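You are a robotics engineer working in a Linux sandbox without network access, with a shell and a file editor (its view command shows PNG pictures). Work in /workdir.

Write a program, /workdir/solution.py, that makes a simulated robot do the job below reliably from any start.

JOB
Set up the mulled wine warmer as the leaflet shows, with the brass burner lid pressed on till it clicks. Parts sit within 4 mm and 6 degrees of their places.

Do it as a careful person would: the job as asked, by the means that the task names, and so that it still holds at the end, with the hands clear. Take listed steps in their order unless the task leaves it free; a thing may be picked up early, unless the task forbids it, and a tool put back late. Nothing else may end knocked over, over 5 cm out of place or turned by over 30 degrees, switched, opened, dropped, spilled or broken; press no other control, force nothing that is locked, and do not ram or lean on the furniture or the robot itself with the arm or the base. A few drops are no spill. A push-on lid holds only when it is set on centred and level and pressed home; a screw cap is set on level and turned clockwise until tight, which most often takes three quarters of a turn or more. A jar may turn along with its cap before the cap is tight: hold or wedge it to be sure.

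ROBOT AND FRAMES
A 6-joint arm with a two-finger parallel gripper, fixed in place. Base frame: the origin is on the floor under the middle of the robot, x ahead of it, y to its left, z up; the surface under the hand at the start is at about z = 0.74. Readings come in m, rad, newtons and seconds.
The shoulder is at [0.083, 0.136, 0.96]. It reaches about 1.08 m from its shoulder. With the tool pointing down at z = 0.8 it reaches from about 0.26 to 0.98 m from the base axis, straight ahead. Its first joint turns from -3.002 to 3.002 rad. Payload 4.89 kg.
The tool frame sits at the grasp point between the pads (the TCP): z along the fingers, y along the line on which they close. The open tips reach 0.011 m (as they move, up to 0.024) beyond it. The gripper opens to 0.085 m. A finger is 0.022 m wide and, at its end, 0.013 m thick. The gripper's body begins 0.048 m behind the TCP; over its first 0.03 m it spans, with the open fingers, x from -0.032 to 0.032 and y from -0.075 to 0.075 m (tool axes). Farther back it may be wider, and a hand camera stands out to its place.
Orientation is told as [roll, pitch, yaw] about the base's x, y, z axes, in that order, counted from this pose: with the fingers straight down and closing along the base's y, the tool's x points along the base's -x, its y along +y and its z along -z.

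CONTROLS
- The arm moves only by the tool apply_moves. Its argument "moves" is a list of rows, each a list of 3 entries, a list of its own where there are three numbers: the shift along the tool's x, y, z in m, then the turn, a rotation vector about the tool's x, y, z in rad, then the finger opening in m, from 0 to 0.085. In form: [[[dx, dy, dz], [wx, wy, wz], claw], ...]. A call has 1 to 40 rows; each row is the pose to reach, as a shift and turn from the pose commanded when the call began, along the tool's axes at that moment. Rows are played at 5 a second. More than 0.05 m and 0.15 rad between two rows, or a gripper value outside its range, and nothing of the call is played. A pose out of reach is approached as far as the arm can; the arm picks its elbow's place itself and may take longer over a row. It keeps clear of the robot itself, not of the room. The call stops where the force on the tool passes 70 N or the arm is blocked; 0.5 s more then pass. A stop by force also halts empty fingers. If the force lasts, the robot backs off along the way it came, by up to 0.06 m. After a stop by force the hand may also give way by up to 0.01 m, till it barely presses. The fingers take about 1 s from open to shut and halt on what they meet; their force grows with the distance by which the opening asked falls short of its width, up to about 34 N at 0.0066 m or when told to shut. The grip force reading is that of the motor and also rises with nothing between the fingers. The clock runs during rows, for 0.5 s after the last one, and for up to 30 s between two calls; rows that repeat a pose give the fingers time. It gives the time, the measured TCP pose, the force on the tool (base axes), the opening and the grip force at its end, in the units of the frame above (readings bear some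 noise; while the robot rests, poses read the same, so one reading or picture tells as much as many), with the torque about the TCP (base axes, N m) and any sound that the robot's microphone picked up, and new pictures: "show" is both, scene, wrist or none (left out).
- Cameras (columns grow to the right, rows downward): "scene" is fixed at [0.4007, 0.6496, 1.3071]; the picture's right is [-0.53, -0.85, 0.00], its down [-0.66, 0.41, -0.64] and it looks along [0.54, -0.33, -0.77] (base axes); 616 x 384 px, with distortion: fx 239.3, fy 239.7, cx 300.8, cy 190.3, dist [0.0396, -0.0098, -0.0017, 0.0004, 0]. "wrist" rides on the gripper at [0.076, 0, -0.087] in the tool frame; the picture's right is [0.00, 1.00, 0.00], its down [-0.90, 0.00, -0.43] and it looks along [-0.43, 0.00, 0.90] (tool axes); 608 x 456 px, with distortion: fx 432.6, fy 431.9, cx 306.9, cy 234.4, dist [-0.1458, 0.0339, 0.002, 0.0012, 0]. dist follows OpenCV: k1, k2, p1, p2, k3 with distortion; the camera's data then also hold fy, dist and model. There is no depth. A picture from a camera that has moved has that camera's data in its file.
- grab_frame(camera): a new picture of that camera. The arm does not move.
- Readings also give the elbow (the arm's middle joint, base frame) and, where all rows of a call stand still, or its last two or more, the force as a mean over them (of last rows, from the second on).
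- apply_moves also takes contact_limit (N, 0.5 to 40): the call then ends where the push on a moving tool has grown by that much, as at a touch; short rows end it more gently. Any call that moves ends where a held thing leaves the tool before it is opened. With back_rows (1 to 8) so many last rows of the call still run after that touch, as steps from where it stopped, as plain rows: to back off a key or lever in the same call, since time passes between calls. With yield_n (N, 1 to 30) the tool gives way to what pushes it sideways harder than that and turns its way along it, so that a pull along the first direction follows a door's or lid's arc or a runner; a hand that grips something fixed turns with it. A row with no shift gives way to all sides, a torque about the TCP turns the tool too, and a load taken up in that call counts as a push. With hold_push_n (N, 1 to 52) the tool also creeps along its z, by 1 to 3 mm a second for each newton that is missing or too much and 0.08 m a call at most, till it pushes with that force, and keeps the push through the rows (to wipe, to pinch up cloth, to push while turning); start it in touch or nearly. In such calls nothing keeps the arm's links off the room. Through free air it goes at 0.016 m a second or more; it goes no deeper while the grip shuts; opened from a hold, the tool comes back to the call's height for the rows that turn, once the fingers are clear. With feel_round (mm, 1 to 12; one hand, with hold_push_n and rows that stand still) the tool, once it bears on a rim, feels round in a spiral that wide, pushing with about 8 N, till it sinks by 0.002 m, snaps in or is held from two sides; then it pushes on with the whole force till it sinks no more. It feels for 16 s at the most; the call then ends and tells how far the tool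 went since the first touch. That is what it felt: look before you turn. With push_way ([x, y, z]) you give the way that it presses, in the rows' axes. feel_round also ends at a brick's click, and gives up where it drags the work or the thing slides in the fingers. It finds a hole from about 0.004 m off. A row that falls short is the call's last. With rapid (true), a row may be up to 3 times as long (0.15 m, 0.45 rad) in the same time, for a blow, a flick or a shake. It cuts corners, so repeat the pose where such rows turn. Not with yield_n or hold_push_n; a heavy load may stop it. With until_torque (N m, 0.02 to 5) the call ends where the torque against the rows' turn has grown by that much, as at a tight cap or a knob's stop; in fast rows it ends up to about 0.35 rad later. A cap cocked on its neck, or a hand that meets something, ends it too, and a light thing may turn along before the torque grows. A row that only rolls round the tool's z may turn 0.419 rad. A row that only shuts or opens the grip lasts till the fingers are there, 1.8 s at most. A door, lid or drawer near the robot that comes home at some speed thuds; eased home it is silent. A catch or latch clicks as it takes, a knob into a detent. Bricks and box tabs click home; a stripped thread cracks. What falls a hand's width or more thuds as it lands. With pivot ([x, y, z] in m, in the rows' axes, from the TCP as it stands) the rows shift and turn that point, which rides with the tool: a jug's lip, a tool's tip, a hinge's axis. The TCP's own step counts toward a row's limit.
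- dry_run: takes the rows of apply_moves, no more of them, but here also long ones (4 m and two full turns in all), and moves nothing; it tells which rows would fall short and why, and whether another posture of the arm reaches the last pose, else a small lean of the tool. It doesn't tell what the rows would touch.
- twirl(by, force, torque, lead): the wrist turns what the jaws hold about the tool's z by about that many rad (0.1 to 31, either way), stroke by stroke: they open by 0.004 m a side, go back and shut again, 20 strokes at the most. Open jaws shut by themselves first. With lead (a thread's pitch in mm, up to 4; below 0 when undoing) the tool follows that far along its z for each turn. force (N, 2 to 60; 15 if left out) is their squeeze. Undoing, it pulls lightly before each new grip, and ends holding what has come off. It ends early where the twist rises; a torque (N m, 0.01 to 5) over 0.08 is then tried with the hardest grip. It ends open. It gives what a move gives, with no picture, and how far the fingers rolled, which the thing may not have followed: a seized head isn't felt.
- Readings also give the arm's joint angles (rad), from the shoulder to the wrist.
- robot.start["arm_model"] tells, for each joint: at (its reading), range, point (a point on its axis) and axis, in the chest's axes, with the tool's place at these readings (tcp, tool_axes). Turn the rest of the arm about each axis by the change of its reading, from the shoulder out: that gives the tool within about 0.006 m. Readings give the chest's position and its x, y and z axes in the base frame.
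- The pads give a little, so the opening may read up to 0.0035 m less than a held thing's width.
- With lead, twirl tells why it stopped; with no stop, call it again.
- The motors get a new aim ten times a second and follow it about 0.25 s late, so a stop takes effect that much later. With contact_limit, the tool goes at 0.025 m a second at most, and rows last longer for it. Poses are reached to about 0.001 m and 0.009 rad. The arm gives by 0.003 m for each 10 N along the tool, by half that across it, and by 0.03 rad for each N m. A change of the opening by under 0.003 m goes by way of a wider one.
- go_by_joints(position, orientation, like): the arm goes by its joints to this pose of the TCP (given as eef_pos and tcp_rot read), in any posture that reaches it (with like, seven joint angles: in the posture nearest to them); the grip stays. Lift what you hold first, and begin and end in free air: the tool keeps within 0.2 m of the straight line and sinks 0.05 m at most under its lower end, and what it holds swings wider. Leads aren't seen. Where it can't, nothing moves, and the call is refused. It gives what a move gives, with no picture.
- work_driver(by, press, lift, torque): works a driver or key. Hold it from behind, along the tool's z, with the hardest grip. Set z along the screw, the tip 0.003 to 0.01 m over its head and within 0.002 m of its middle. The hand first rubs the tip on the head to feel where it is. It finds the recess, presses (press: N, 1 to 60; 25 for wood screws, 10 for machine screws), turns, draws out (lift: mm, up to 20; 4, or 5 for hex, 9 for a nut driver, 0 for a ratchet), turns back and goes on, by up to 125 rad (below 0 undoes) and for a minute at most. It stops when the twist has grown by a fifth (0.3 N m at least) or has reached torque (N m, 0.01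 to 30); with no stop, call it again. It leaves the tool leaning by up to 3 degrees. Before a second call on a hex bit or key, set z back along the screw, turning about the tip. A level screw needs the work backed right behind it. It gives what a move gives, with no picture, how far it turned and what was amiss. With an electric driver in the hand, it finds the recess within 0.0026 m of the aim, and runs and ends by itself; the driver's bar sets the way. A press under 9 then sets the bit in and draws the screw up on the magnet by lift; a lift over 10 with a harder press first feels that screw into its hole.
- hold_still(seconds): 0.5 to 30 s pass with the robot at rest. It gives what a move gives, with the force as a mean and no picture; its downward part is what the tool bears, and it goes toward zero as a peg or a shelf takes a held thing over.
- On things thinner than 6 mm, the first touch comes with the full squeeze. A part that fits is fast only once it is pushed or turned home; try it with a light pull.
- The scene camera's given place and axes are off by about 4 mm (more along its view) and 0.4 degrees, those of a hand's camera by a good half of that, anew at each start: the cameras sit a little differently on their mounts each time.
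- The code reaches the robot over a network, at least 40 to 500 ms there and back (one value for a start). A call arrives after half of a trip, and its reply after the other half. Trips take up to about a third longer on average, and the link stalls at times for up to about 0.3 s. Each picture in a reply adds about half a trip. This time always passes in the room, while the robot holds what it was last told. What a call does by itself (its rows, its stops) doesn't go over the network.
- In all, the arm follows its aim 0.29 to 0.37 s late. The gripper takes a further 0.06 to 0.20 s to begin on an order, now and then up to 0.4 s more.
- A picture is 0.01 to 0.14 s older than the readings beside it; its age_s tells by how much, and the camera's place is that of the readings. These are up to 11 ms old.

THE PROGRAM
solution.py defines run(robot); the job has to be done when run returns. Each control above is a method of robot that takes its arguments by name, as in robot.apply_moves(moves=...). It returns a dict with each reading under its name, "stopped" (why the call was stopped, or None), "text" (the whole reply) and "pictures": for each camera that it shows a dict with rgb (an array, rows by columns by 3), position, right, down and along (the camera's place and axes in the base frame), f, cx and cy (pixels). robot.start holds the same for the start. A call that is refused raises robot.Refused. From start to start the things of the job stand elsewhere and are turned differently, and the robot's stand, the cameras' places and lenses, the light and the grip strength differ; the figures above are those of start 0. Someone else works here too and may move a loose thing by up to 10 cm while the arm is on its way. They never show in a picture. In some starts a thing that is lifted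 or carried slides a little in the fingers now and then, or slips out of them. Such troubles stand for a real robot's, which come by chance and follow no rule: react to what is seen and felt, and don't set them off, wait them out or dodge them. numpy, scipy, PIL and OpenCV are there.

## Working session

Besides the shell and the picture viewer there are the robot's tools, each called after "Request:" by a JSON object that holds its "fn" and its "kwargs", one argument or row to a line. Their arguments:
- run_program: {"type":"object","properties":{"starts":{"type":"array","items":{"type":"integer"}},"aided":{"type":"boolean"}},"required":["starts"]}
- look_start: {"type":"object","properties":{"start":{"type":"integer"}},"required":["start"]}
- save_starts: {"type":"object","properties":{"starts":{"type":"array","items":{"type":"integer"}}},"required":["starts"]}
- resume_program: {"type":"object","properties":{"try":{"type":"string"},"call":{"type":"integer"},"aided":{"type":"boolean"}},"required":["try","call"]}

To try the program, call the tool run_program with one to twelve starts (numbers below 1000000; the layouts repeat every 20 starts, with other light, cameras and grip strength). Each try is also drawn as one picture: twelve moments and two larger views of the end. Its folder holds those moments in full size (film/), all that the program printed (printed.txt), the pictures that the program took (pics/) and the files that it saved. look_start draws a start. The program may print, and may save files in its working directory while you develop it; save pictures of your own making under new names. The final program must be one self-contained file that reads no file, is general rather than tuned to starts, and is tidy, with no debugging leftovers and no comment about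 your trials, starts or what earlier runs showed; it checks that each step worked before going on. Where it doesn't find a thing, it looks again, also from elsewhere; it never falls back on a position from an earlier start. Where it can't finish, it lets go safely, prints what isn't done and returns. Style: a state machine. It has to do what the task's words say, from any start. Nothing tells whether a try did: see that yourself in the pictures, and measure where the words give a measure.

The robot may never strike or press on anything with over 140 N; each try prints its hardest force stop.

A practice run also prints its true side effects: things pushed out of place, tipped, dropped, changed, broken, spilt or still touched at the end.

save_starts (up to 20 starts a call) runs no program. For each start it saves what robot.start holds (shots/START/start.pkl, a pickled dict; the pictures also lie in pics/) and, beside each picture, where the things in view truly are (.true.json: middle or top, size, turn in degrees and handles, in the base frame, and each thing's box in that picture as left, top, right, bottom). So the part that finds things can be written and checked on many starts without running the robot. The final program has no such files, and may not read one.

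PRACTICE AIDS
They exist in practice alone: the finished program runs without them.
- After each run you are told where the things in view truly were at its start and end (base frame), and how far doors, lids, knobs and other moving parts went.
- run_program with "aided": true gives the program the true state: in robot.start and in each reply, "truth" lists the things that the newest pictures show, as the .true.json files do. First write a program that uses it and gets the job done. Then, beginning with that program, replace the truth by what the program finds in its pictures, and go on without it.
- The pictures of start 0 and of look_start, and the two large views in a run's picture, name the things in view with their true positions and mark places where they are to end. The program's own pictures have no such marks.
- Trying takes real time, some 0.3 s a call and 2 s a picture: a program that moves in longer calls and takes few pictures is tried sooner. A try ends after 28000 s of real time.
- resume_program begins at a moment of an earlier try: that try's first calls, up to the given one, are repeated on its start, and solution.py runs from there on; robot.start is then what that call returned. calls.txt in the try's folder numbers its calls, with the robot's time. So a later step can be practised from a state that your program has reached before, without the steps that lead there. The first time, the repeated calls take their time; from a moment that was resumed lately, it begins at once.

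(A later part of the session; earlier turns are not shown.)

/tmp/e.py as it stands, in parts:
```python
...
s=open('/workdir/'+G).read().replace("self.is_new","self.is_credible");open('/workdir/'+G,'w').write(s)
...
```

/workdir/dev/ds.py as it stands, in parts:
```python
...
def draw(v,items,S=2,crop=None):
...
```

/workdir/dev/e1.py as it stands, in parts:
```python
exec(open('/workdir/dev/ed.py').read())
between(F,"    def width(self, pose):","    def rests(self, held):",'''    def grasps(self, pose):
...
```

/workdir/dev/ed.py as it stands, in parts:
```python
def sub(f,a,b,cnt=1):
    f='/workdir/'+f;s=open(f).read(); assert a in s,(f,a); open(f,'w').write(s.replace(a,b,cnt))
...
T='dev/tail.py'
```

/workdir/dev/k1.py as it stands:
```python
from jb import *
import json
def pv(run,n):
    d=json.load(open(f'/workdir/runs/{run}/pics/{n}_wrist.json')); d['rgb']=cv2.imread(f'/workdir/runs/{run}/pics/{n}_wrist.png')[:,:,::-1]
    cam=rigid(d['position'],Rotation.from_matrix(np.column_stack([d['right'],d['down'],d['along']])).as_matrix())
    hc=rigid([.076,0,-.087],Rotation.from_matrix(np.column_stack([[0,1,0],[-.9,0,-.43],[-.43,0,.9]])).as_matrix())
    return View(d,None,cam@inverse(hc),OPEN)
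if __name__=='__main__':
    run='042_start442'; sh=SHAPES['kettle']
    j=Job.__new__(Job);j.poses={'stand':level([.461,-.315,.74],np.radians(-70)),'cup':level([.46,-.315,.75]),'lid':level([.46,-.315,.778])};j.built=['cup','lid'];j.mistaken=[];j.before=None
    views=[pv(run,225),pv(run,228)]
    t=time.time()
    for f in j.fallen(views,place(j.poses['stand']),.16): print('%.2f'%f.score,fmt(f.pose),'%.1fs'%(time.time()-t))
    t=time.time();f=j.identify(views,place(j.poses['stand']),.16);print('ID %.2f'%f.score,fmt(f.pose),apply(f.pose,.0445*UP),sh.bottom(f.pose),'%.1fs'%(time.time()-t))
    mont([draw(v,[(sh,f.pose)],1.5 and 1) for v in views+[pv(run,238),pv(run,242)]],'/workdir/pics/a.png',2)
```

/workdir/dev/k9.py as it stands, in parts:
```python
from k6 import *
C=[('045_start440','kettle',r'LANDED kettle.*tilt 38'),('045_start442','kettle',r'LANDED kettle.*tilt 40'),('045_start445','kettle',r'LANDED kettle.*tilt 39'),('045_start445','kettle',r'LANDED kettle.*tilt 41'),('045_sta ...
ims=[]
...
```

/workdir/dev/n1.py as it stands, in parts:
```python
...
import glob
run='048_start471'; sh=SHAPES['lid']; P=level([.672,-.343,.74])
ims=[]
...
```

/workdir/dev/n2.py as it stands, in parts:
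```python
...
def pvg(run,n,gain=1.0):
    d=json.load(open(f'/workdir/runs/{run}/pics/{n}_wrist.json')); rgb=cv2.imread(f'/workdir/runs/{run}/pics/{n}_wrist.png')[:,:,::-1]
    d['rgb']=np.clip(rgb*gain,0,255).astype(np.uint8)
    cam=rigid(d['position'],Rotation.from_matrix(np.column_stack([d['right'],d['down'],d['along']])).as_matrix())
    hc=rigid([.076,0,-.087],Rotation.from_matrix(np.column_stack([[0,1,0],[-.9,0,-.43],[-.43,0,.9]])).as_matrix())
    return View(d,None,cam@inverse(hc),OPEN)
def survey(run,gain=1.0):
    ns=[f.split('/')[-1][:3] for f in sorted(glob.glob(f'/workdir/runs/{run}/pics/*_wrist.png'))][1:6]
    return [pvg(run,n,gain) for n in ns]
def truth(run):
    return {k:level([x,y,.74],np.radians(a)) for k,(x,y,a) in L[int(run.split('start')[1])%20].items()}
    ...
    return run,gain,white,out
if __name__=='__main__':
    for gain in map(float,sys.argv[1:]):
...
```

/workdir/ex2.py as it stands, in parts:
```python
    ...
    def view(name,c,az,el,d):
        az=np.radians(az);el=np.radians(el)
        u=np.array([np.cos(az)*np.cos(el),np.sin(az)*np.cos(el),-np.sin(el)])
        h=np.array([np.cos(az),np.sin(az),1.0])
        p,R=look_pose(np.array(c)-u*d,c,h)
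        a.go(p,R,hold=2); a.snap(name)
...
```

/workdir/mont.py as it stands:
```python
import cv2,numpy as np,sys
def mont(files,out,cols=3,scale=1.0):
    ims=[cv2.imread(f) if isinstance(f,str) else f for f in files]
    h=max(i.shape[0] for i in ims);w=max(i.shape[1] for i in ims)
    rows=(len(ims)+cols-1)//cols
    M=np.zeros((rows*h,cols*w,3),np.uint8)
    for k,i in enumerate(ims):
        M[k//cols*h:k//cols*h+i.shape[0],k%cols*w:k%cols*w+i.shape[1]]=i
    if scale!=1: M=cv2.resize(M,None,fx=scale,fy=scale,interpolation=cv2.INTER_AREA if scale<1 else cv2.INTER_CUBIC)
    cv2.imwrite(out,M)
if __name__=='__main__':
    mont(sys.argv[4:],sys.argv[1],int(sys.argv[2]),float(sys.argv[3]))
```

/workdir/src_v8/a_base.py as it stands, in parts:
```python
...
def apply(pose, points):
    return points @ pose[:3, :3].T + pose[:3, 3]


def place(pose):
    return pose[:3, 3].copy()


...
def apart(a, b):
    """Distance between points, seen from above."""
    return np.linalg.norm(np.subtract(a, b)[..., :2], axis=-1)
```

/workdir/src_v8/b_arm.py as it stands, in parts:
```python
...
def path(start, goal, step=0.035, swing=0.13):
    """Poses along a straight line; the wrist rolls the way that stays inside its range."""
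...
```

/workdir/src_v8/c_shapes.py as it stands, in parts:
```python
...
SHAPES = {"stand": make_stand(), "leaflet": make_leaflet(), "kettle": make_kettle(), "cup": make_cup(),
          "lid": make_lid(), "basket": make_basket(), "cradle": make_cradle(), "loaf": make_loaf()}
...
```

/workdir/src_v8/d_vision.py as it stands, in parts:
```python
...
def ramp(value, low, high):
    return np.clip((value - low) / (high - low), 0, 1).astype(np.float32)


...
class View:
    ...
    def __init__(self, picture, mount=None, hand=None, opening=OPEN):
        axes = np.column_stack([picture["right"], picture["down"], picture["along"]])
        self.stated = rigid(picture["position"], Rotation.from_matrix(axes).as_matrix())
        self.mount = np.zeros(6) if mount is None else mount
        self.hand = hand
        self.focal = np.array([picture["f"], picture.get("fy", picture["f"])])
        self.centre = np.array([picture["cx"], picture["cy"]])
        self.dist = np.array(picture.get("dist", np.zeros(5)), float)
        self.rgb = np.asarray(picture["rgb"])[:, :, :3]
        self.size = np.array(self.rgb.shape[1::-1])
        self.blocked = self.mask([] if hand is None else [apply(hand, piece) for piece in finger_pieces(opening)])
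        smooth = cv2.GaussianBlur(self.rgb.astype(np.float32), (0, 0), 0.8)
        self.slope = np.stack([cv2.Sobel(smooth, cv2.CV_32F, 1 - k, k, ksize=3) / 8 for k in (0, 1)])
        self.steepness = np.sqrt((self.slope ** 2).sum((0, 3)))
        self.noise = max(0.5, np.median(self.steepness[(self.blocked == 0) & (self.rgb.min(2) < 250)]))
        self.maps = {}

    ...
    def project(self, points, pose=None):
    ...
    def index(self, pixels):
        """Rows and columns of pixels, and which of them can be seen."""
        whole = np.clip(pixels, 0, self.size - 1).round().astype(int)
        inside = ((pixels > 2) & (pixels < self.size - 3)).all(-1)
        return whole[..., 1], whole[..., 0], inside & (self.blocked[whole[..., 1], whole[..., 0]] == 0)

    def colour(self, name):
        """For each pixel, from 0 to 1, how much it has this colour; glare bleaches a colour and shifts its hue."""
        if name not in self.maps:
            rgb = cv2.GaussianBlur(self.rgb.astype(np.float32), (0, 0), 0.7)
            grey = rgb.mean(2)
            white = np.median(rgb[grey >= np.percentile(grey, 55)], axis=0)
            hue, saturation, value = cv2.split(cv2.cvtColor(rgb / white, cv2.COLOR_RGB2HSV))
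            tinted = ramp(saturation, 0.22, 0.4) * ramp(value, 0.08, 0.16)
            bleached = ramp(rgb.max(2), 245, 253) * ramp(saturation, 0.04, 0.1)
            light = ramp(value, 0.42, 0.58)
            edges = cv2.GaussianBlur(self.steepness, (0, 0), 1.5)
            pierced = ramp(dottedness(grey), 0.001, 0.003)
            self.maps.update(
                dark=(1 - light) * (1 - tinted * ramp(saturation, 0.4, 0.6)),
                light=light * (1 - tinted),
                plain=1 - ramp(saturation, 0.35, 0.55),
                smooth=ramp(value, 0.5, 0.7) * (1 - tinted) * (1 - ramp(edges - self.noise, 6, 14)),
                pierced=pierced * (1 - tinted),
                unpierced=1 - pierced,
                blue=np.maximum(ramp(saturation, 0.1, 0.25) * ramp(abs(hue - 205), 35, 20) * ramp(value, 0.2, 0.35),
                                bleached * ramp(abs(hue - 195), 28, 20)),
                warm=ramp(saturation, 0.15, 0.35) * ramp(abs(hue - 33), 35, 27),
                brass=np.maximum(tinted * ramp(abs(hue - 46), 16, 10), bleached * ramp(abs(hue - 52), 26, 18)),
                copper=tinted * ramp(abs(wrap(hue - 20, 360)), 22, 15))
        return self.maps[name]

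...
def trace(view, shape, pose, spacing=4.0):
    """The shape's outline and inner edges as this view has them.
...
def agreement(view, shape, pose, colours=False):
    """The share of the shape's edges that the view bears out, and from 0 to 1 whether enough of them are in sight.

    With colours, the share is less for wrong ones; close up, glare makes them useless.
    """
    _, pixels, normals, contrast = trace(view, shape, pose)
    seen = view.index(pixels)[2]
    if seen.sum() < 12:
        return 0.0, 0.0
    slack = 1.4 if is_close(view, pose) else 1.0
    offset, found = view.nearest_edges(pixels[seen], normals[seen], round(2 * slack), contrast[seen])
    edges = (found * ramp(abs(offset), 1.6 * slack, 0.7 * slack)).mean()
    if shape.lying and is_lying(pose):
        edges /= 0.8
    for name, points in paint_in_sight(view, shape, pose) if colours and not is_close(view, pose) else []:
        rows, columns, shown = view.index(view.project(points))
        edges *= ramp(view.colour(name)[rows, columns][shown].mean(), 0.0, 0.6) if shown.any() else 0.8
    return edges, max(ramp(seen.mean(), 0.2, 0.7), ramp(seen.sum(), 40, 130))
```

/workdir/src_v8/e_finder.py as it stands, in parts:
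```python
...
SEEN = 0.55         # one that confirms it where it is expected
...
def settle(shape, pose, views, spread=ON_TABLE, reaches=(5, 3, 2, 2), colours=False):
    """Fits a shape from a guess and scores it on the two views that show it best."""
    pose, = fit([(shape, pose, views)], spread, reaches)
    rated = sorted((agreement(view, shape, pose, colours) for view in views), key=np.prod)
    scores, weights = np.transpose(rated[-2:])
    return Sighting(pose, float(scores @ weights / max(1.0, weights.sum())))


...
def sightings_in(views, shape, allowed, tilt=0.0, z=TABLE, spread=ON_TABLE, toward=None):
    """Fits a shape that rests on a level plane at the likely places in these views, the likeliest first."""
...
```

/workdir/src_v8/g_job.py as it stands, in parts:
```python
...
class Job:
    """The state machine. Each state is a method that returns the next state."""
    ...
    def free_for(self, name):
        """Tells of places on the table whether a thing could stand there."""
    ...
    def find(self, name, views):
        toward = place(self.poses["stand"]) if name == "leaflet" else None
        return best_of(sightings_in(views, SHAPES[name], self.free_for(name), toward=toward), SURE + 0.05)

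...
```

```bash
cd /workdir/dev && cat > n4.py <<'E'
import cv2,numpy as np,glob,sys
sys.path.insert(0,'/workdir')
from mont import mont
def stats(f):
    rgb=cv2.imread(f)[:,:,::-1].astype(np.float32);g=rgb.mean(2)
    w=np.median(rgb[g>=np.percentile(g,55)],0)
    sm=cv2.GaussianBlur(rgb,(0,0),.8);sl=np.stack([cv2.Sobel(sm,cv2.CV_32F,1-k,k,ksize=3)/8 for k in (0,1)]);st=np.sqrt((sl**2).sum((0,3)))
    noise=np.median(st[rgb.min(2)<250])
    g1=np.hypot(cv2.Sobel(g,cv2.CV_32F,1,0),cv2.Sobel(g,cv2.CV_32F,0,1));gb=cv2.GaussianBlur(g,(0,0),2);g2=np.hypot(cv2.Sobel(gb,cv2.CV_32F,1,0),cv2.Sobel(gb,cv2.CV_32F,0,1))
    m=g2>np.percentile(g2,99)
    return dict(white=w.mean(),clip=(rgb.max(2)>253).mean(),warm=w[0]/w[2],green=w[1]/(w[0]+w[2])*2,noise=noise/w.mean()*200,sharp=np.percentile(g1[m],90)/np.percentile(g2[m],90))
N={int(f.split('/')[3]):stats(f) for f in glob.glob('/workdir/shots/1???/pics/000_wrist.png')}
O={int(f.split('start')[1].split('/')[0]):stats(f) for f in glob.glob('/workdir/runs/0[34]*/pics/000_wrist.png') if int(f.split('start')[1].split('/')[0])>=360}
print(len(N),len(O))
for k in N[1000]:
    for nm,S in (('new',N),('run',O)):
        o=sorted(S,key=lambda s:S[s][k]);print(k,nm,' '.join(f'{s}:{S[s][k]:.2f}' for s in o[:4]),'|',' '.join(f'{s}:{S[s][k]:.2f}' for s in o[-4:]))
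E
python3 n4.py
```

```text
140 77
white new 1049:120.67 1126:133.33 1060:134.33 1111:140.33 | 1015:242.00 1079:243.33 1047:243.67 1101:255.00
white run 468:126.00 423:137.67 477:151.67 379:152.67 | 471:246.67 473:247.00 378:251.67 449:255.00
clip new 1096:0.00 1039:0.00 1121:0.00 1046:0.00 | 1015:0.17 1047:0.19 1106:0.33 1101:0.69
clip run 442:0.00 401:0.00 444:0.00 440:0.00 | 378:0.27 445:0.36 416:0.39 449:0.59
warm new 1050:0.80 1106:0.83 1067:0.84 1126:0.84 | 1037:1.11 1011:1.11 1032:1.12 1122:1.22
warm run 367:0.81 362:0.83 417:0.84 442:0.84 | 475:1.08 426:1.12 374:1.14 424:1.20
green new 1134:0.96 1089:0.96 1121:0.96 1067:0.96 | 1055:1.01 1036:1.01 1057:1.02 1007:1.02
green run 442:0.95 419:0.96 426:0.96 374:0.97 | 377:1.01 463:1.01 475:1.01 403:1.02
noise new 1015:0.61 1076:0.77 1133:0.79 1032:0.82 | 1049:1.45 1103:1.45 1132:1.61 1101:2.95
noise run 416:0.75 469:0.84 402:0.88 443:0.89 | 451:1.58 363:1.75 463:1.78 449:1.81
sharp new 1116:1.77 1020:1.77 1079:1.81 1002:1.82 | 1072:2.70 1098:2.70 1001:2.78 1126:2.80
sharp run 423:1.82 370:1.83 371:1.87 375:1.87 | 361:2.70 416:2.76 374:2.80 412:2.87
```

Request:
{"fn": "run_program", "kwargs": {
  "starts": [1101,1106,1047,1015,1079,1049,1126,1122,1050,1116,1020,1132],
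  "aided": false
}}

```text
start 1101: the program ran to its end; ended at 661 s after 377 calls; force stops 0; side effects: none; picture: runs/057_start1101/film.png
truly, at the start (base frame, m): iron warmer stand middle [0.675, 0.204, 0.825], turned 5.0 degrees; fuel cup middle [0.5, -0.049, 0.757], turned -176.0 degrees; copper kettle middle [0.632, 0.425, 0.784], turned -146.0 degrees; spice basket middle [0.694, -0.223, 0.769], turned 88.0 degrees; sugar cradle middle [0.73, 0.01, 0.748], turned -73.0 degrees; sugar loaf middle [0.78, -0.228, 0.791], turned 175.0 degrees; brass burner lid middle [0.615, -0.189, 0.751], turned -120.0 degrees
truly, at the end (base frame, m): iron warmer stand middle [0.675, 0.204, 0.825], turned 5.0 degrees; fuel cup middle [0.675, 0.204, 0.767], turned -45.0 degrees; copper kettle middle [0.675, 0.205, 0.857], turned -175.0 degrees; spice basket middle [0.674, 0.204, 0.846], turned 125.0 degrees; sugar cradle middle [0.675, 0.204, 0.902], turned 5.0 degrees; sugar loaf middle [0.674, 0.204, 0.947], turned -155.0 degrees; brass burner lid middle [0.675, 0.204, 0.789], turned -41.0 degrees; leaflet middle [0.925, 0.092, 0.873], turned -87.0 degrees
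The stand isn't where it seemed to be.
The stand isn't where it seemed to be.
The cup isn't where it was.
The cup isn't where it was.
The cup isn't where it was.
The cup isn't where it was.
The cup isn't where it was.
The mulled wine warmer is set up.

start 1106: the program ran to its end; ended at 442 s after 269 calls; force stops 0; side effects: none; picture: runs/057_start1106/film.png
truly, at the start (base frame, m): iron warmer stand middle [0.542, -0.333, 0.825], turned -39.0 degrees; fuel cup middle [0.386, -0.435, 0.757], turned -47.0 degrees; copper kettle middle [0.768, -0.192, 0.784], turned 66.0 degrees; spice basket middle [0.315, -0.497, 0.769], turned -136.0 degrees; sugar cradle middle [0.315, -0.627, 0.748], turned 37.0 degrees; sugar loaf middle [0.568, -0.533, 0.791], turned -27.0 degrees; brass burner lid middle [0.47, -0.658, 0.751], turned 141.0 degrees
truly, at the end (base frame, m): iron warmer stand middle [0.542, -0.333, 0.825], turned -39.0 degrees; fuel cup middle [0.542, -0.333, 0.767], turned -29.0 degrees; copper kettle middle [0.542, -0.332, 0.857], turned 141.0 degrees; spice basket middle [0.543, -0.331, 0.846], turned -108.0 degrees; sugar cradle middle [0.541, -0.333, 0.902], turned 142.0 degrees; sugar loaf middle [0.542, -0.332, 0.947], turned -14.0 degrees; brass burner lid middle [0.542, -0.333, 0.789], turned 125.0 degrees; leaflet middle [0.813, -0.535, 0.873], turned -135.0 degrees
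The basket slipped out of the fingers.
The mulled wine warmer is set up.

start 1047: the program ran to its end; ended at 429 s after 240 calls; force stops 0; side effects: none; picture: runs/057_start1047/film.png
truly, at the start (base frame, m): iron warmer stand middle [0.599, -0.243, 0.825], turned 70.0 degrees; fuel cup middle [0.405, -0.305, 0.757], turned -53.0 degrees; copper kettle middle [0.845, -0.135, 0.784], turned 112.0 degrees; spice basket middle [0.504, -0.611, 0.769], turned -162.0 degrees; sugar cradle middle [0.603, -0.509, 0.748], turned -168.0 degrees; sugar loaf middle [0.483, -0.708, 0.791], turned 50.0 degrees; brass burner lid middle [0.263, -0.465, 0.751], turned 55.0 degrees
truly, at the end (base frame, m): iron warmer stand middle [0.6, -0.243, 0.825], turned 70.0 degrees; copper kettle middle [0.6, -0.245, 0.857], turned 70.0 degrees; spice basket middle [0.599, -0.245, 0.846], turned -162.0 degrees; sugar cradle middle [0.599, -0.245, 0.902], turned 70.0 degrees; sugar loaf middle [0.599, -0.245, 0.947], turned 73.0 degrees
The mulled wine warmer is set up.

start 1015: the program ran to its end; ended at 387 s after 261 calls; force stops 0; side effects: none; picture: runs/057_start1015/film.png
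truly, at the start (base frame, m): iron warmer stand middle [0.474, 0.075, 0.825], turned 97.0 degrees; fuel cup middle [0.77, -0.22, 0.757], turned 55.0 degrees; copper kettle middle [0.621, 0.311, 0.784], turned -12.0 degrees; spice basket middle [0.506, -0.259, 0.769], turned 95.0 degrees; sugar cradle middle [0.626, -0.051, 0.748], turned 83.0 degrees; sugar loaf middle [0.653, -0.229, 0.791], turned -6.0 degrees; brass burner lid middle [0.457, -0.119, 0.751], turned -125.0 degrees
truly, at the end (base frame, m): iron warmer stand middle [0.474, 0.075, 0.825], turned 97.0 degrees; copper kettle middle [0.474, 0.075, 0.857], turned -83.0 degrees; spice basket middle [0.474, 0.075, 0.846], turned 117.0 degrees; sugar cradle middle [0.473, 0.075, 0.902], turned 97.0 degrees; sugar loaf middle [0.474, 0.075, 0.947], turned 15.0 degrees
The lid isn't between the fingers.
The lid has moved.
The mulled wine warmer is set up.

start 1079: the program ran to its end; ended at 500 s after 277 calls; force stops 0; side effects: none; picture: runs/057_start1079/film.png
truly, at the start (base frame, m): iron warmer stand middle [0.498, 0.246, 0.825], turned -145.0 degrees; fuel cup middle [0.703, 0.32, 0.757], turned -131.0 degrees; copper kettle middle [0.579, 0.481, 0.784], turned -13.0 degrees; spice basket middle [0.621, 0.03, 0.769], turned 156.0 degrees; sugar cradle middle [0.647, -0.107, 0.748], turned 85.0 degrees; sugar loaf middle [0.707, 0.171, 0.791], turned 141.0 degrees; brass burner lid middle [0.698, 0.088, 0.751], turned -74.0 degrees
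truly, at the end (base frame, m): iron warmer stand middle [0.499, 0.246, 0.825], turned -145.0 degrees; copper kettle middle [0.499, 0.246, 0.857], turned 35.0 degrees; spice basket middle [0.499, 0.247, 0.846], turned -178.0 degrees; sugar cradle middle [0.499, 0.247, 0.902], turned -145.0 degrees; sugar loaf middle [0.499, 0.247, 0.947], turned 154.0 degrees
The kettle isn't where it was.
The mulled wine warmer is set up.

start 1049: the program ran to its end; ended at 392 s after 250 calls; force stops 0; side effects: none; picture: runs/057_start1049/film.png
truly, at the start (base frame, m): iron warmer stand middle [0.552, -0.411, 0.825], turned 126.0 degrees; fuel cup middle [0.382, -0.425, 0.757], turned -40.0 degrees; copper kettle middle [0.774, -0.317, 0.784], turned -141.0 degrees; spice basket middle [0.37, -0.85, 0.769], turned -162.0 degrees; sugar cradle middle [0.424, -0.649, 0.748], turned -118.0 degrees; sugar loaf middle [0.354, -0.572, 0.791], turned -12.0 degrees; brass burner lid middle [0.472, -0.766, 0.751], turned -36.0 degrees
truly, at the end (base frame, m): iron warmer stand middle [0.552, -0.411, 0.825], turned 126.0 degrees; fuel cup middle [0.551, -0.411, 0.767], turned 26.0 degrees; copper kettle middle [0.551, -0.411, 0.857], turned 126.0 degrees; spice basket middle [0.55, -0.411, 0.846], turned -138.0 degrees; sugar cradle middle [0.552, -0.41, 0.902], turned -54.0 degrees; sugar loaf middle [0.552, -0.411, 0.947], turned 9.0 degrees; brass burner lid middle [0.551, -0.411, 0.789], turned -57.0 degrees; leaflet middle [0.796, -0.623, 0.873], turned -131.0 degrees
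The mulled wine warmer is set up.

start 1126: the program ran to its end; ended at 385 s after 236 calls; force stops 0; side effects: none; picture: runs/057_start1126/film.png
truly, at the start (base frame, m): iron warmer stand middle [0.542, -0.333, 0.825], turned -39.0 degrees; fuel cup middle [0.386, -0.435, 0.757], turned -47.0 degrees; copper kettle middle [0.768, -0.193, 0.784], turned 66.0 degrees; spice basket middle [0.314, -0.497, 0.769], turned -136.0 degrees; sugar cradle middle [0.315, -0.627, 0.748], turned 37.0 degrees; sugar loaf middle [0.568, -0.534, 0.791], turned -27.0 degrees; brass burner lid middle [0.469, -0.659, 0.751], turned 141.0 degrees
truly, at the end (base frame, m): iron warmer stand middle [0.542, -0.333, 0.825], turned -39.0 degrees; copper kettle middle [0.541, -0.332, 0.857], turned 141.0 degrees; spice basket middle [0.54, -0.332, 0.846], turned -110.0 degrees; sugar cradle middle [0.541, -0.332, 0.902], turned 141.0 degrees; sugar loaf middle [0.54, -0.333, 0.947], turned -18.0 degrees; leaflet middle [0.813, -0.536, 0.873], turned -136.0 degrees
The mulled wine warmer is set up.

start 1122: the program ran to its end; ended at 430 s after 248 calls; force stops 0; side effects: none; picture: runs/057_start1122/film.png
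truly, at the start (base frame, m): iron warmer stand middle [0.46, -0.315, 0.825], turned -70.0 degrees; fuel cup middle [0.532, -0.521, 0.757], turned -125.0 degrees; copper kettle middle [0.714, -0.186, 0.784], turned 172.0 degrees; spice basket middle [0.298, -0.653, 0.769], turned -130.0 degrees; sugar cradle middle [0.43, -0.813, 0.748], turned 128.0 degrees; sugar loaf middle [0.451, -0.547, 0.791], turned -126.0 degrees; brass burner lid middle [0.349, -0.423, 0.751], turned 143.0 degrees
truly, at the end (base frame, m): iron warmer stand middle [0.46, -0.315, 0.825], turned -70.0 degrees; copper kettle middle [0.459, -0.314, 0.857], turned 110.0 degrees; spice basket middle [0.458, -0.315, 0.846], turned -108.0 degrees; sugar cradle middle [0.461, -0.314, 0.902], turned 110.0 degrees; sugar loaf middle [0.461, -0.314, 0.947], turned -116.0 degrees
The mulled wine warmer is set up.

start 1050: the program ran to its end; ended at 478 s after 277 calls; force stops 0; side effects: none; picture: runs/057_start1050/film.png
truly, at the start (base frame, m): iron warmer stand middle [0.481, -0.387, 0.825], turned 129.0 degrees; fuel cup middle [0.349, -0.563, 0.757], turned 142.0 degrees; copper kettle middle [0.739, -0.286, 0.784], turned -142.0 degrees; spice basket middle [0.489, -0.581, 0.769], turned 64.0 degrees; sugar cradle middle [0.253, -0.521, 0.748], turned 46.0 degrees; sugar loaf middle [0.619, -0.522, 0.791], turned -16.0 degrees; brass burner lid middle [0.286, -0.688, 0.751], turned 9.0 degrees
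truly, at the end (base frame, m): iron warmer stand middle [0.481, -0.387, 0.825], turned 129.0 degrees; copper kettle middle [0.481, -0.386, 0.857], turned 129.0 degrees; spice basket middle [0.481, -0.386, 0.846], turned 74.0 degrees; sugar cradle middle [0.481, -0.387, 0.902], turned 128.0 degrees; sugar loaf middle [0.481, -0.387, 0.947], turned -2.0 degrees
The lid slipped out of the fingers.
The mulled wine warmer is set up.

start 1116: the program ran to its end; ended at 664 s after 349 calls; force stops 0; side effects: none; picture: runs/057_start1116/film.png
truly, at the start (base frame, m): iron warmer stand middle [0.531, 0.23, 0.825], turned -59.0 degrees; fuel cup middle [0.469, 0.064, 0.757], turned -118.0 degrees; copper kettle middle [0.691, 0.563, 0.784], turned 101.0 degrees; spice basket middle [0.698, 0.074, 0.769], turned 72.0 degrees; sugar cradle middle [0.696, 0.227, 0.748], turned -80.0 degrees; sugar loaf middle [0.445, -0.048, 0.791], turned 106.0 degrees; brass burner lid middle [0.615, -0.101, 0.751], turned 36.0 degrees
truly, at the end (base frame, m): iron warmer stand middle [0.531, 0.23, 0.825], turned -59.0 degrees; copper kettle middle [0.531, 0.23, 0.857], turned 121.0 degrees; spice basket middle [0.531, 0.229, 0.846], turned 66.0 degrees; sugar cradle middle [0.531, 0.229, 0.902], turned -59.0 degrees; sugar loaf middle [0.531, 0.229, 0.947], turned 143.0 degrees
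The cup slipped out of the fingers.
The cup slipped out of the fingers.
The kettle slipped out of the fingers.
The mulled wine warmer is set up.

start 1020: the program ran to its end; ended at 357 s after 234 calls; force stops 0; side effects: none; picture: runs/057_start1020/film.png
truly, at the start (base frame, m): iron warmer stand middle [0.527, 0.148, 0.825], turned 91.0 degrees; fuel cup middle [0.633, -0.074, 0.757], turned 119.0 degrees; copper kettle middle [0.571, 0.544, 0.784], turned 140.0 degrees; spice basket middle [0.543, 0.0, 0.769], turned 68.0 degrees; sugar cradle middle [0.69, -0.226, 0.748], turned -43.0 degrees; sugar loaf middle [0.713, 0.119, 0.791], turned -86.0 degrees; brass burner lid middle [0.399, 0.03, 0.751], turned 148.0 degrees
truly, at the end (base frame, m): iron warmer stand middle [0.527, 0.149, 0.825], turned 91.0 degrees; fuel cup middle [0.528, 0.149, 0.767], turned 95.0 degrees; copper kettle middle [0.527, 0.148, 0.857], turned 91.0 degrees; spice basket middle [0.528, 0.147, 0.846], turned 127.0 degrees; sugar cradle middle [0.528, 0.148, 0.902], turned 91.0 degrees; sugar loaf middle [0.527, 0.148, 0.947], turned -84.0 degrees
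The mulled wine warmer is set up.

start 1132: the program ran to its end; ended at 405 s after 272 calls; force stops 0; side effects: none; picture: runs/057_start1132/film.png
truly, at the start (base frame, m): iron warmer stand middle [0.596, 0.26, 0.825], turned -87.0 degrees; fuel cup middle [0.532, -0.082, 0.757], turned -64.0 degrees; copper kettle middle [0.55, 0.494, 0.784], turned 9.0 degrees; spice basket middle [0.646, -0.128, 0.769], turned -76.0 degrees; sugar cradle middle [0.44, 0.084, 0.748], turned -179.0 degrees; sugar loaf middle [0.636, 0.064, 0.791], turned 166.0 degrees; brass burner lid middle [0.472, 0.193, 0.751], turned 39.0 degrees; leaflet middle [0.93, 0.202, 0.873], turned -88.0 degrees
truly, at the end (base frame, m): iron warmer stand middle [0.596, 0.26, 0.825], turned -87.0 degrees; fuel cup middle [0.596, 0.26, 0.767], turned 9.0 degrees; copper kettle middle [0.596, 0.26, 0.857], turned -86.0 degrees; spice basket middle [0.597, 0.259, 0.846], turned -10.0 degrees; sugar cradle middle [0.596, 0.259, 0.902], turned -87.0 degrees; sugar loaf middle [0.596, 0.258, 0.947], turned -153.0 degrees; leaflet middle [0.93, 0.202, 0.873], turned -88.0 degrees
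The lid isn't between the fingers.
The lid has moved.
The mulled wine warmer is set up.
```

```bash
cd /workdir && ls runs/057_start1101/pics | grep png | tr '\n' ' ' | cut -c1-900; echo; python3 - <<'E'
from mont import mont
import glob
F=sorted(glob.glob('runs/057_start1101/pics/*.png'))
mont(F[:48],'pics/a.png',8,.33)
F=sorted(glob.glob('runs/057_start1132/pics/*wrist.png'))
print([f[-13:-10] for f in F[:40]])
mont(F[14:32],'pics/b.png',6,.36)
E
```

```text
000_scene.png 000_wrist.png 001_scene.png 005_wrist.png 008_wrist.png 012_wrist.png 015_wrist.png 019_wrist.png 020_scene.png 033_wrist.png 036_wrist.png 040_wrist.png 043_wrist.png 047_wrist.png 048_scene.png 061_wrist.png 064_wrist.png 068_wrist.png 071_wrist.png 075_wrist.png 079_wrist.png 083_wrist.png 087_wrist.png 091_wrist.png 094_wrist.png 098_wrist.png 101_wrist.png 106_wrist.png 109_wrist.png 113_wrist.png 117_wrist.png 121_wrist.png 125_wrist.png 137_wrist.png 140_wrist.png 145_wrist.png 148_wrist.png 152_wrist.png 157_wrist.png 160_wrist.png 163_wrist.png 168_wrist.png 180_wrist.png 184_wrist.png 189_wrist.png 191_wrist.png 193_wrist.png 196_wrist.png 201_wrist.png 207_wrist.png 219_wrist.png 222_wrist.png 226_wrist.png 228_wrist.png 231_wrist.png 234_wrist.png 239_wrist.png 245_wrist.png 257_wrist.png 260_wrist.png 264_wrist.png 266_wrist.png 272_wrist.png 275_wrist.png 279_

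['000', '005', '008', '012', '015', '019', '023', '027', '031', '036', '038', '045', '049', '055', '062', '072', '075', '080', '082', '089', '095', '099', '102', '109', '112', '117', '123', '137', '141', '145', '147', '154', '157', '162', '169', '182', '185', '189', '191', '198']
```

View /workdir/pics/a.png

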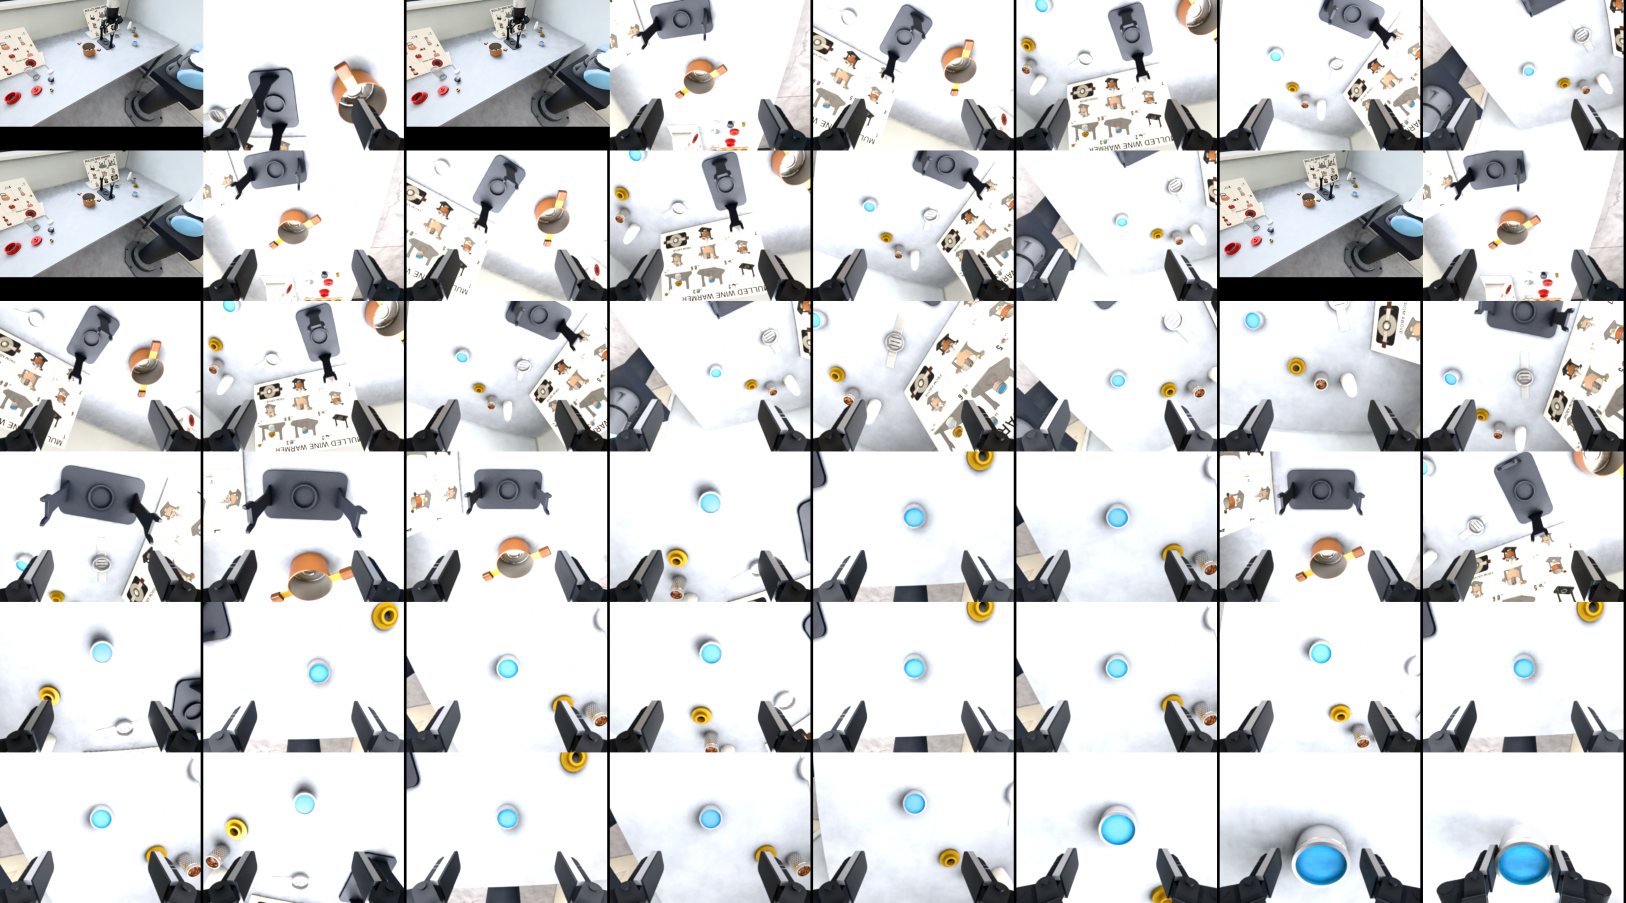

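View /workdir/pics/b.png

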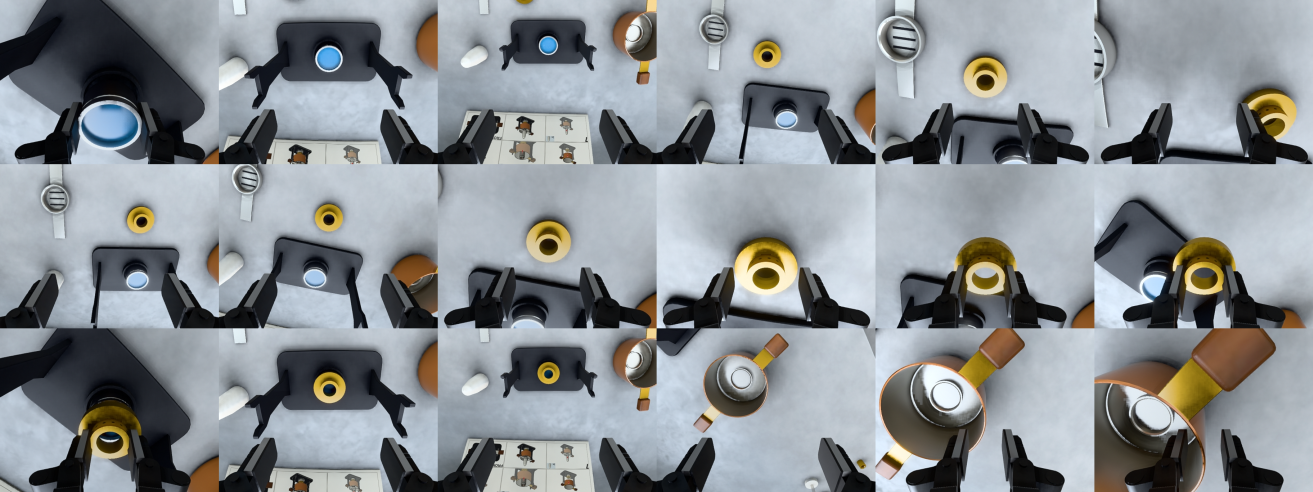

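```bash
cd /workdir/dev && cat > n5.py <<'E'
from n2 import *
run='057_start1101';T=truth(run)
for n in ['005','008','012','015','019','064','068']:
    v=pvg(run,n);sh=SHAPES['stand'];s=settle(sh,T['stand'],[v],reaches=(7,5,3,2,2))
    r,c,seen=v.index(v.project(apply(s.pose,sh.paint[0][1])))
    print(n,'stand %.2f'%s.score,'col %.2f'%agreement(v,sh,s.pose,True)[0],'grey',np.percentile(v.rgb[r,c].max(1)[seen],[10,50,90]) if seen.any() else '','clip %.2f'%(v.rgb.min(2)>250).mean(),'noise %.2f'%v.noise)
for n in ['106','109','113','125','137','140','145','148','152','157','160','163','168','180','184','189','191','193']:
    v=pvg(run,n);sh=SHAPES['cup'];s=settle(sh,T['cup'],[v],reaches=(7,5,3,2,2))
    _,px,no,co=trace(v,sh,s.pose);r,c,seen=v.index(px)
    blown=cv2.erode(v.rgb.min(2),np.ones((3,3),np.uint8))>247
    print(n,'cup %.2f'%s.score,'col %.2f'%agreement(v,sh,s.pose,True)[0],'blown %.2f'%blown[r,c][seen].mean(),'noise %.2f'%v.noise,fmt(s.pose))
ims=[draw(pvg(run,n),[(SHAPES['cup'],settle(SHAPES['cup'],T['cup'],[pvg(run,n)],reaches=(7,5,3,2,2)).pose)],1)[90:220,250:380] for n in ['106','125','145','157','168']]+[pvg(run,n).rgb[90:220,250:380,::-1] for n in ['106','125','145','157','168']]
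mont(ims,'/workdir/pics/a.png',5,2.2)
E
python3 n5.py
```

```text
005 stand 0.75 col 0.53 grey [110.6 133.  141.1] clip 0.57 noise 3.53
008 stand 0.82 col 0.12 grey [140.9 162.5 171.2] clip 0.58 noise 3.79
012 stand 0.90 col 0.33 grey [ 88.3 156.  171.5] clip 0.47 noise 4.27
015 stand 0.79 col 0.17 grey [131.7 149.  160.6] clip 0.60 noise 3.21
019 stand 0.11 col 0.99 grey [116. 116. 116.] clip 0.50 noise 2.37
064 stand 0.89 col 0.30 grey [131.1 145.  154.2] clip 0.51 noise 3.47
068 stand 0.89 col 0.34 grey [ 78.7 157.  172.9] clip 0.49 noise 4.20
106 cup 0.43 col 0.43 blown 0.34 noise 3.22 [499.5 -49.9 740. ] yaw 0 tilt 0
109 cup 0.89 col 0.89 blown 0.00 noise 2.39 [499.3 -48.9 740. ] yaw -2 tilt 0
113 cup 0.92 col 0.92 blown 0.00 noise 1.18 [499.4 -49.6 740. ] yaw -0 tilt 0
125 cup 0.41 col 0.41 blown 0.36 noise 2.42 [500.  -49.6 740. ] yaw -4 tilt 0
137 cup 0.65 col 0.65 blown 0.00 noise 4.28 [499.  -48.8 740. ] yaw 2 tilt 0
140 cup 0.62 col 0.62 blown 0.22 noise 3.52 [499.1 -50.  740. ] yaw 2 tilt 0
145 cup 0.44 col 0.44 blown 0.34 noise 3.58 [499.8 -49.9 740. ] yaw 1 tilt 0
148 cup 0.67 col 0.67 blown 0.07 noise 4.24 [499.  -48.9 740. ] yaw 3 tilt 0
152 cup 0.91 col 0.91 blown 0.00 noise 1.93 [499.2 -49.8 740. ] yaw 1 tilt 0
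157 cup 0.47 col 0.47 blown 0.34 noise 6.73 [499.5 -50.  740. ] yaw -5 tilt 0
160 cup 0.73 col 0.73 blown 0.00 noise 3.39 [499.2 -48.9 740. ] yaw 2 tilt 0
163 cup 0.64 col 0.64 blown 0.20 noise 3.32 [499.5 -49.9 740. ] yaw -0 tilt 0
168 cup 0.28 col 0.28 blown 0.40 noise 8.19 [499.7 -49.5 740. ] yaw -2 tilt 0
180 cup 0.73 col 0.73 blown 0.01 noise 3.76 [498.8 -48.9 740. ] yaw 2 tilt 0
184 cup 0.92 col 0.92 blown 0.00 noise 1.04 [499.1 -49.8 740. ] yaw -0 tilt 0
189 cup 0.93 col 0.93 blown 0.00 noise 1.18 [499.5 -49.9 740. ] yaw -3 tilt 0
191 cup 0.57 col 0.57 blown 0.19 noise 2.98 [499.6 -49.6 740. ] yaw -14 tilt 0
193 cup 0.49 col 0.49 blown 0.00 noise 1.79 [499.9 -48.4 740. ] yaw -2 tilt 0
```

View /workdir/pics/a.png

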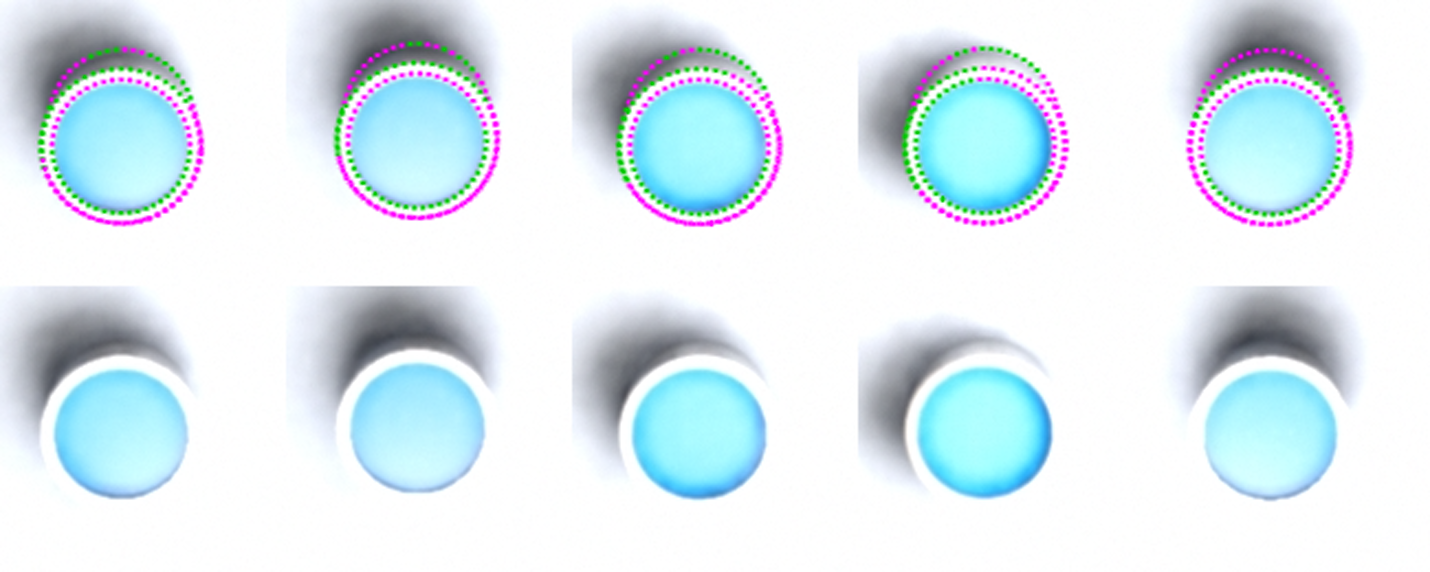

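```bash
cd /workdir && python3 - <<'E'
exec(open('/workdir/dev/ed.py').read())
sub(D,"""        self.noise = max(0.5, np.median(self.steepness[(self.blocked == 0) & (self.rgb.min(2) < 250)]))
""","""        self.glare = cv2.erode(self.rgb.min(2), np.ones((3, 3), np.uint8)) > 247
        self.noise = max(0.5, np.median(np.where(self.glare, 1.0, self.steepness)[self.blocked == 0]))
""")
sub(D,"light = ramp(value, 0.42, 0.58)","light = ramp(value - 0.25 * ramp(self.glare.mean(), 0.1, 0.5), 0.42, 0.58)")
sub(D,"""    seen = view.index(pixels)[2]
    if seen.sum() < 12:""","""    rows, columns, seen = view.index(pixels)
    if seen.sum() < 12:""")
sub(D,"""    edges = (found * ramp(abs(offset), 1.6 * slack, 0.7 * slack)).mean()
""","""    weights = np.where(view.glare[rows, columns][seen], 0.5, 1.0)
    edges = np.average(found * ramp(abs(offset), 1.6 * slack, 0.7 * slack), weights=weights)
""")
sub(D,"""    With colours, the share is less for wrong ones; close up, glare makes them useless.
""","""    An edge that is lost in glare counts half. With colours, the share is less for wrong ones, except close up.
""")
E
./build.sh final; cd dev; python3 n5.py | cut -c1-52; cat > n6.py <<'E'
from n2 import *
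def one(a):
    run,gain=a
    V=survey(run,gain);T=truth(run);j=Job.__new__(Job);out={}
    j.poses={'stand':T['stand']}
    f=j.find('leaflet',V)
    if f and f.score>=SEEN: j.poses['leaflet']=f.pose
    out['leaflet']=(f.score if f else 0,0)
    for k in ('stand','kettle','cup','lid','basket','loaf','cradle'):
        S=list(sightings_in(V[1:] if k=='stand' else V,SHAPES[k],j.free_for(k)))
        ok=lambda s:apart(place(s.pose),place(T[k]))<.012
        out[k]=(max([s.score for s in S if ok(s)],default=0),max([s.score for s in S if not ok(s)],default=0));j.poses[k]=T[k]
    return run.split('start')[1],out
if __name__=='__main__':
    runs=['057_start1101','046_start449','042_start449','057_start1106','045_start445','048_start473','048_start471','057_start1047','057_start1079']
    for r,o in Pool(2).map(one,[(r,1.0) for r in runs]+[(r,1.25) for r in runs[3:]]): print(r,' '.join(f'{k[:4]} {a:.2f}/{b:.2f}' for k,(a,b) in o.items()))
E
time python3 n6.py > o1; cat o1; cp ../src/d_vision.py /tmp/d_new.py; cp ../src_v8/d_vision.py ../src/d_vision.py; python3 n6.py > o0; cp /tmp/d_new.py ../src/d_vision.py; echo OLD; cat o0
```

```text
005 stand 0.76 col 0.76 grey [110.6 133.  141.1] cli
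008 stand 0.84 col 0.84 grey [140.9 162.5 171.2] cli
012 stand 0.90 col 0.90 grey [ 88.3 156.  171.5] cli
015 stand 0.80 col 0.80 grey [131.7 149.  160.6] cli
019 stand 0.11 col 0.99 grey [116. 116. 116.] clip 0
064 stand 0.89 col 0.89 grey [131.1 145.  154.2] cli
068 stand 0.89 col 0.89 grey [ 78.7 157.  172.9] cli
106 cup 0.56 col 0.56 blown 0.34 noise 1.00 [499.6 -
109 cup 0.91 col 0.91 blown 0.00 noise 1.00 [499.3 -
113 cup 0.92 col 0.92 blown 0.00 noise 1.00 [499.4 -
125 cup 0.51 col 0.51 blown 0.36 noise 1.00 [500.1 -
137 cup 0.96 col 0.96 blown 0.00 noise 1.00 [499.  -
140 cup 0.79 col 0.79 blown 0.21 noise 1.00 [499.1 -
145 cup 0.55 col 0.55 blown 0.34 noise 1.00 [499.7 -
148 cup 0.83 col 0.83 blown 0.07 noise 1.00 [499.  -
152 cup 0.92 col 0.92 blown 0.00 noise 1.00 [499.2 -
157 cup 0.65 col 0.65 blown 0.37 noise 1.00 [499.5 -
160 cup 0.90 col 0.90 blown 0.00 noise 1.00 [499.3 -
163 cup 0.76 col 0.76 blown 0.20 noise 1.00 [499.5 -
168 cup 0.42 col 0.42 blown 0.40 noise 1.00 [499.7 -
180 cup 0.91 col 0.91 blown 0.00 noise 1.00 [498.8 -
184 cup 0.92 col 0.92 blown 0.00 noise 1.00 [499.1 -
189 cup 0.93 col 0.93 blown 0.00 noise 1.00 [499.5 -
191 cup 0.68 col 0.68 blown 0.18 noise 1.00 [499.6 -
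193 cup 0.55 col 0.55 blown 0.00 noise 1.00 [499.9 -
1101 leaf 0.65/0.00 stan 0.70/0.39 kett 0.62/0.00 cup 0.52/0.00 lid 0.81/0.00 bask 0.61/0.34 loaf 0.76/0.54 crad 0.66/0.48
449 leaf 0.85/0.00 stan 0.76/0.39 kett 0.65/0.32 cup 0.64/0.00 lid 0.86/0.00 bask 0.77/0.33 loaf 0.95/0.50 crad 0.88/0.32
449 leaf 0.78/0.00 stan 0.76/0.38 kett 0.63/0.30 cup 0.63/0.00 lid 0.86/0.00 bask 0.80/0.35 loaf 0.96/0.54 crad 0.87/0.35
1106 leaf 0.75/0.00 stan 0.83/0.47 kett 0.73/0.00 cup 0.88/0.00 lid 0.91/0.00 bask 0.73/0.22 loaf 0.94/0.57 crad 0.77/0.33
445 leaf 0.83/0.00 stan 0.81/0.00 kett 0.56/0.31 cup 0.80/0.00 lid 0.92/0.36 bask 0.78/0.28 loaf 0.99/0.48 crad 0.82/0.35
473 leaf 0.80/0.00 stan 0.84/0.38 kett 0.74/0.00 cup 0.71/0.00 lid 0.78/0.00 bask 0.67/0.00 loaf 0.76/0.56 crad 0.65/0.00
471 leaf 0.79/0.00 stan 0.80/0.35 kett 0.70/0.00 cup 0.72/0.00 lid 0.81/0.17 bask 0.79/0.00 loaf 0.91/0.44 crad 0.72/0.38
1047 leaf 0.86/0.00 stan 0.86/0.35 kett 0.78/0.00 cup 0.60/0.00 lid 0.92/0.00 bask 0.71/0.27 loaf 0.97/0.40 crad 0.78/0.42
1079 leaf 0.72/0.00 stan 0.81/0.32 kett 0.66/0.35 cup 0.72/0.00 lid 0.83/0.00 bask 0.53/0.17 loaf 0.67/0.44 crad 0.59/0.34
1106 leaf 0.80/0.00 stan 0.83/0.47 kett 0.69/0.00 cup 0.85/0.35 lid 0.88/0.00 bask 0.72/0.25 loaf 0.96/0.63 crad 0.76/0.35
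445 leaf 0.84/0.00 stan 0.76/0.45 kett 0.51/0.00 cup 0.81/0.32 lid 0.92/0.00 bask 0.70/0.38 loaf 0.97/0.54 crad 0.83/0.37
473 leaf 0.73/0.00 stan 0.83/0.43 kett 0.74/0.00 cup 0.51/0.00 lid 0.78/0.00 bask 0.64/0.34 loaf 0.74/0.55 crad 0.53/0.39
471 leaf 0.76/0.00 stan 0.80/0.50 kett 0.69/0.00 cup 0.62/0.00 lid 0.45/0.28 bask 0.65/0.28 loaf 0.66/0.52 crad 0.74/0.39
1047 leaf 0.85/0.00 stan 0.86/0.35 kett 0.77/0.00 cup 0.61/0.00 lid 0.91/0.31 bask 0.71/0.34 loaf 0.95/0.47 crad 0.78/0.41
1079 leaf 0.82/0.00 stan 0.69/0.30 kett 0.67/0.33 cup 0.45/0.00 lid 0.86/0.00 bask 0.53/0.35 loaf 0.67/0.47 crad 0.60/0.37
Still running in the background as job /tmp/bash_jobs.1000/2c974dc7b86a (pid 12731).
real	6m42.530s
user	12m21.978s
sys	0m3.279s
```

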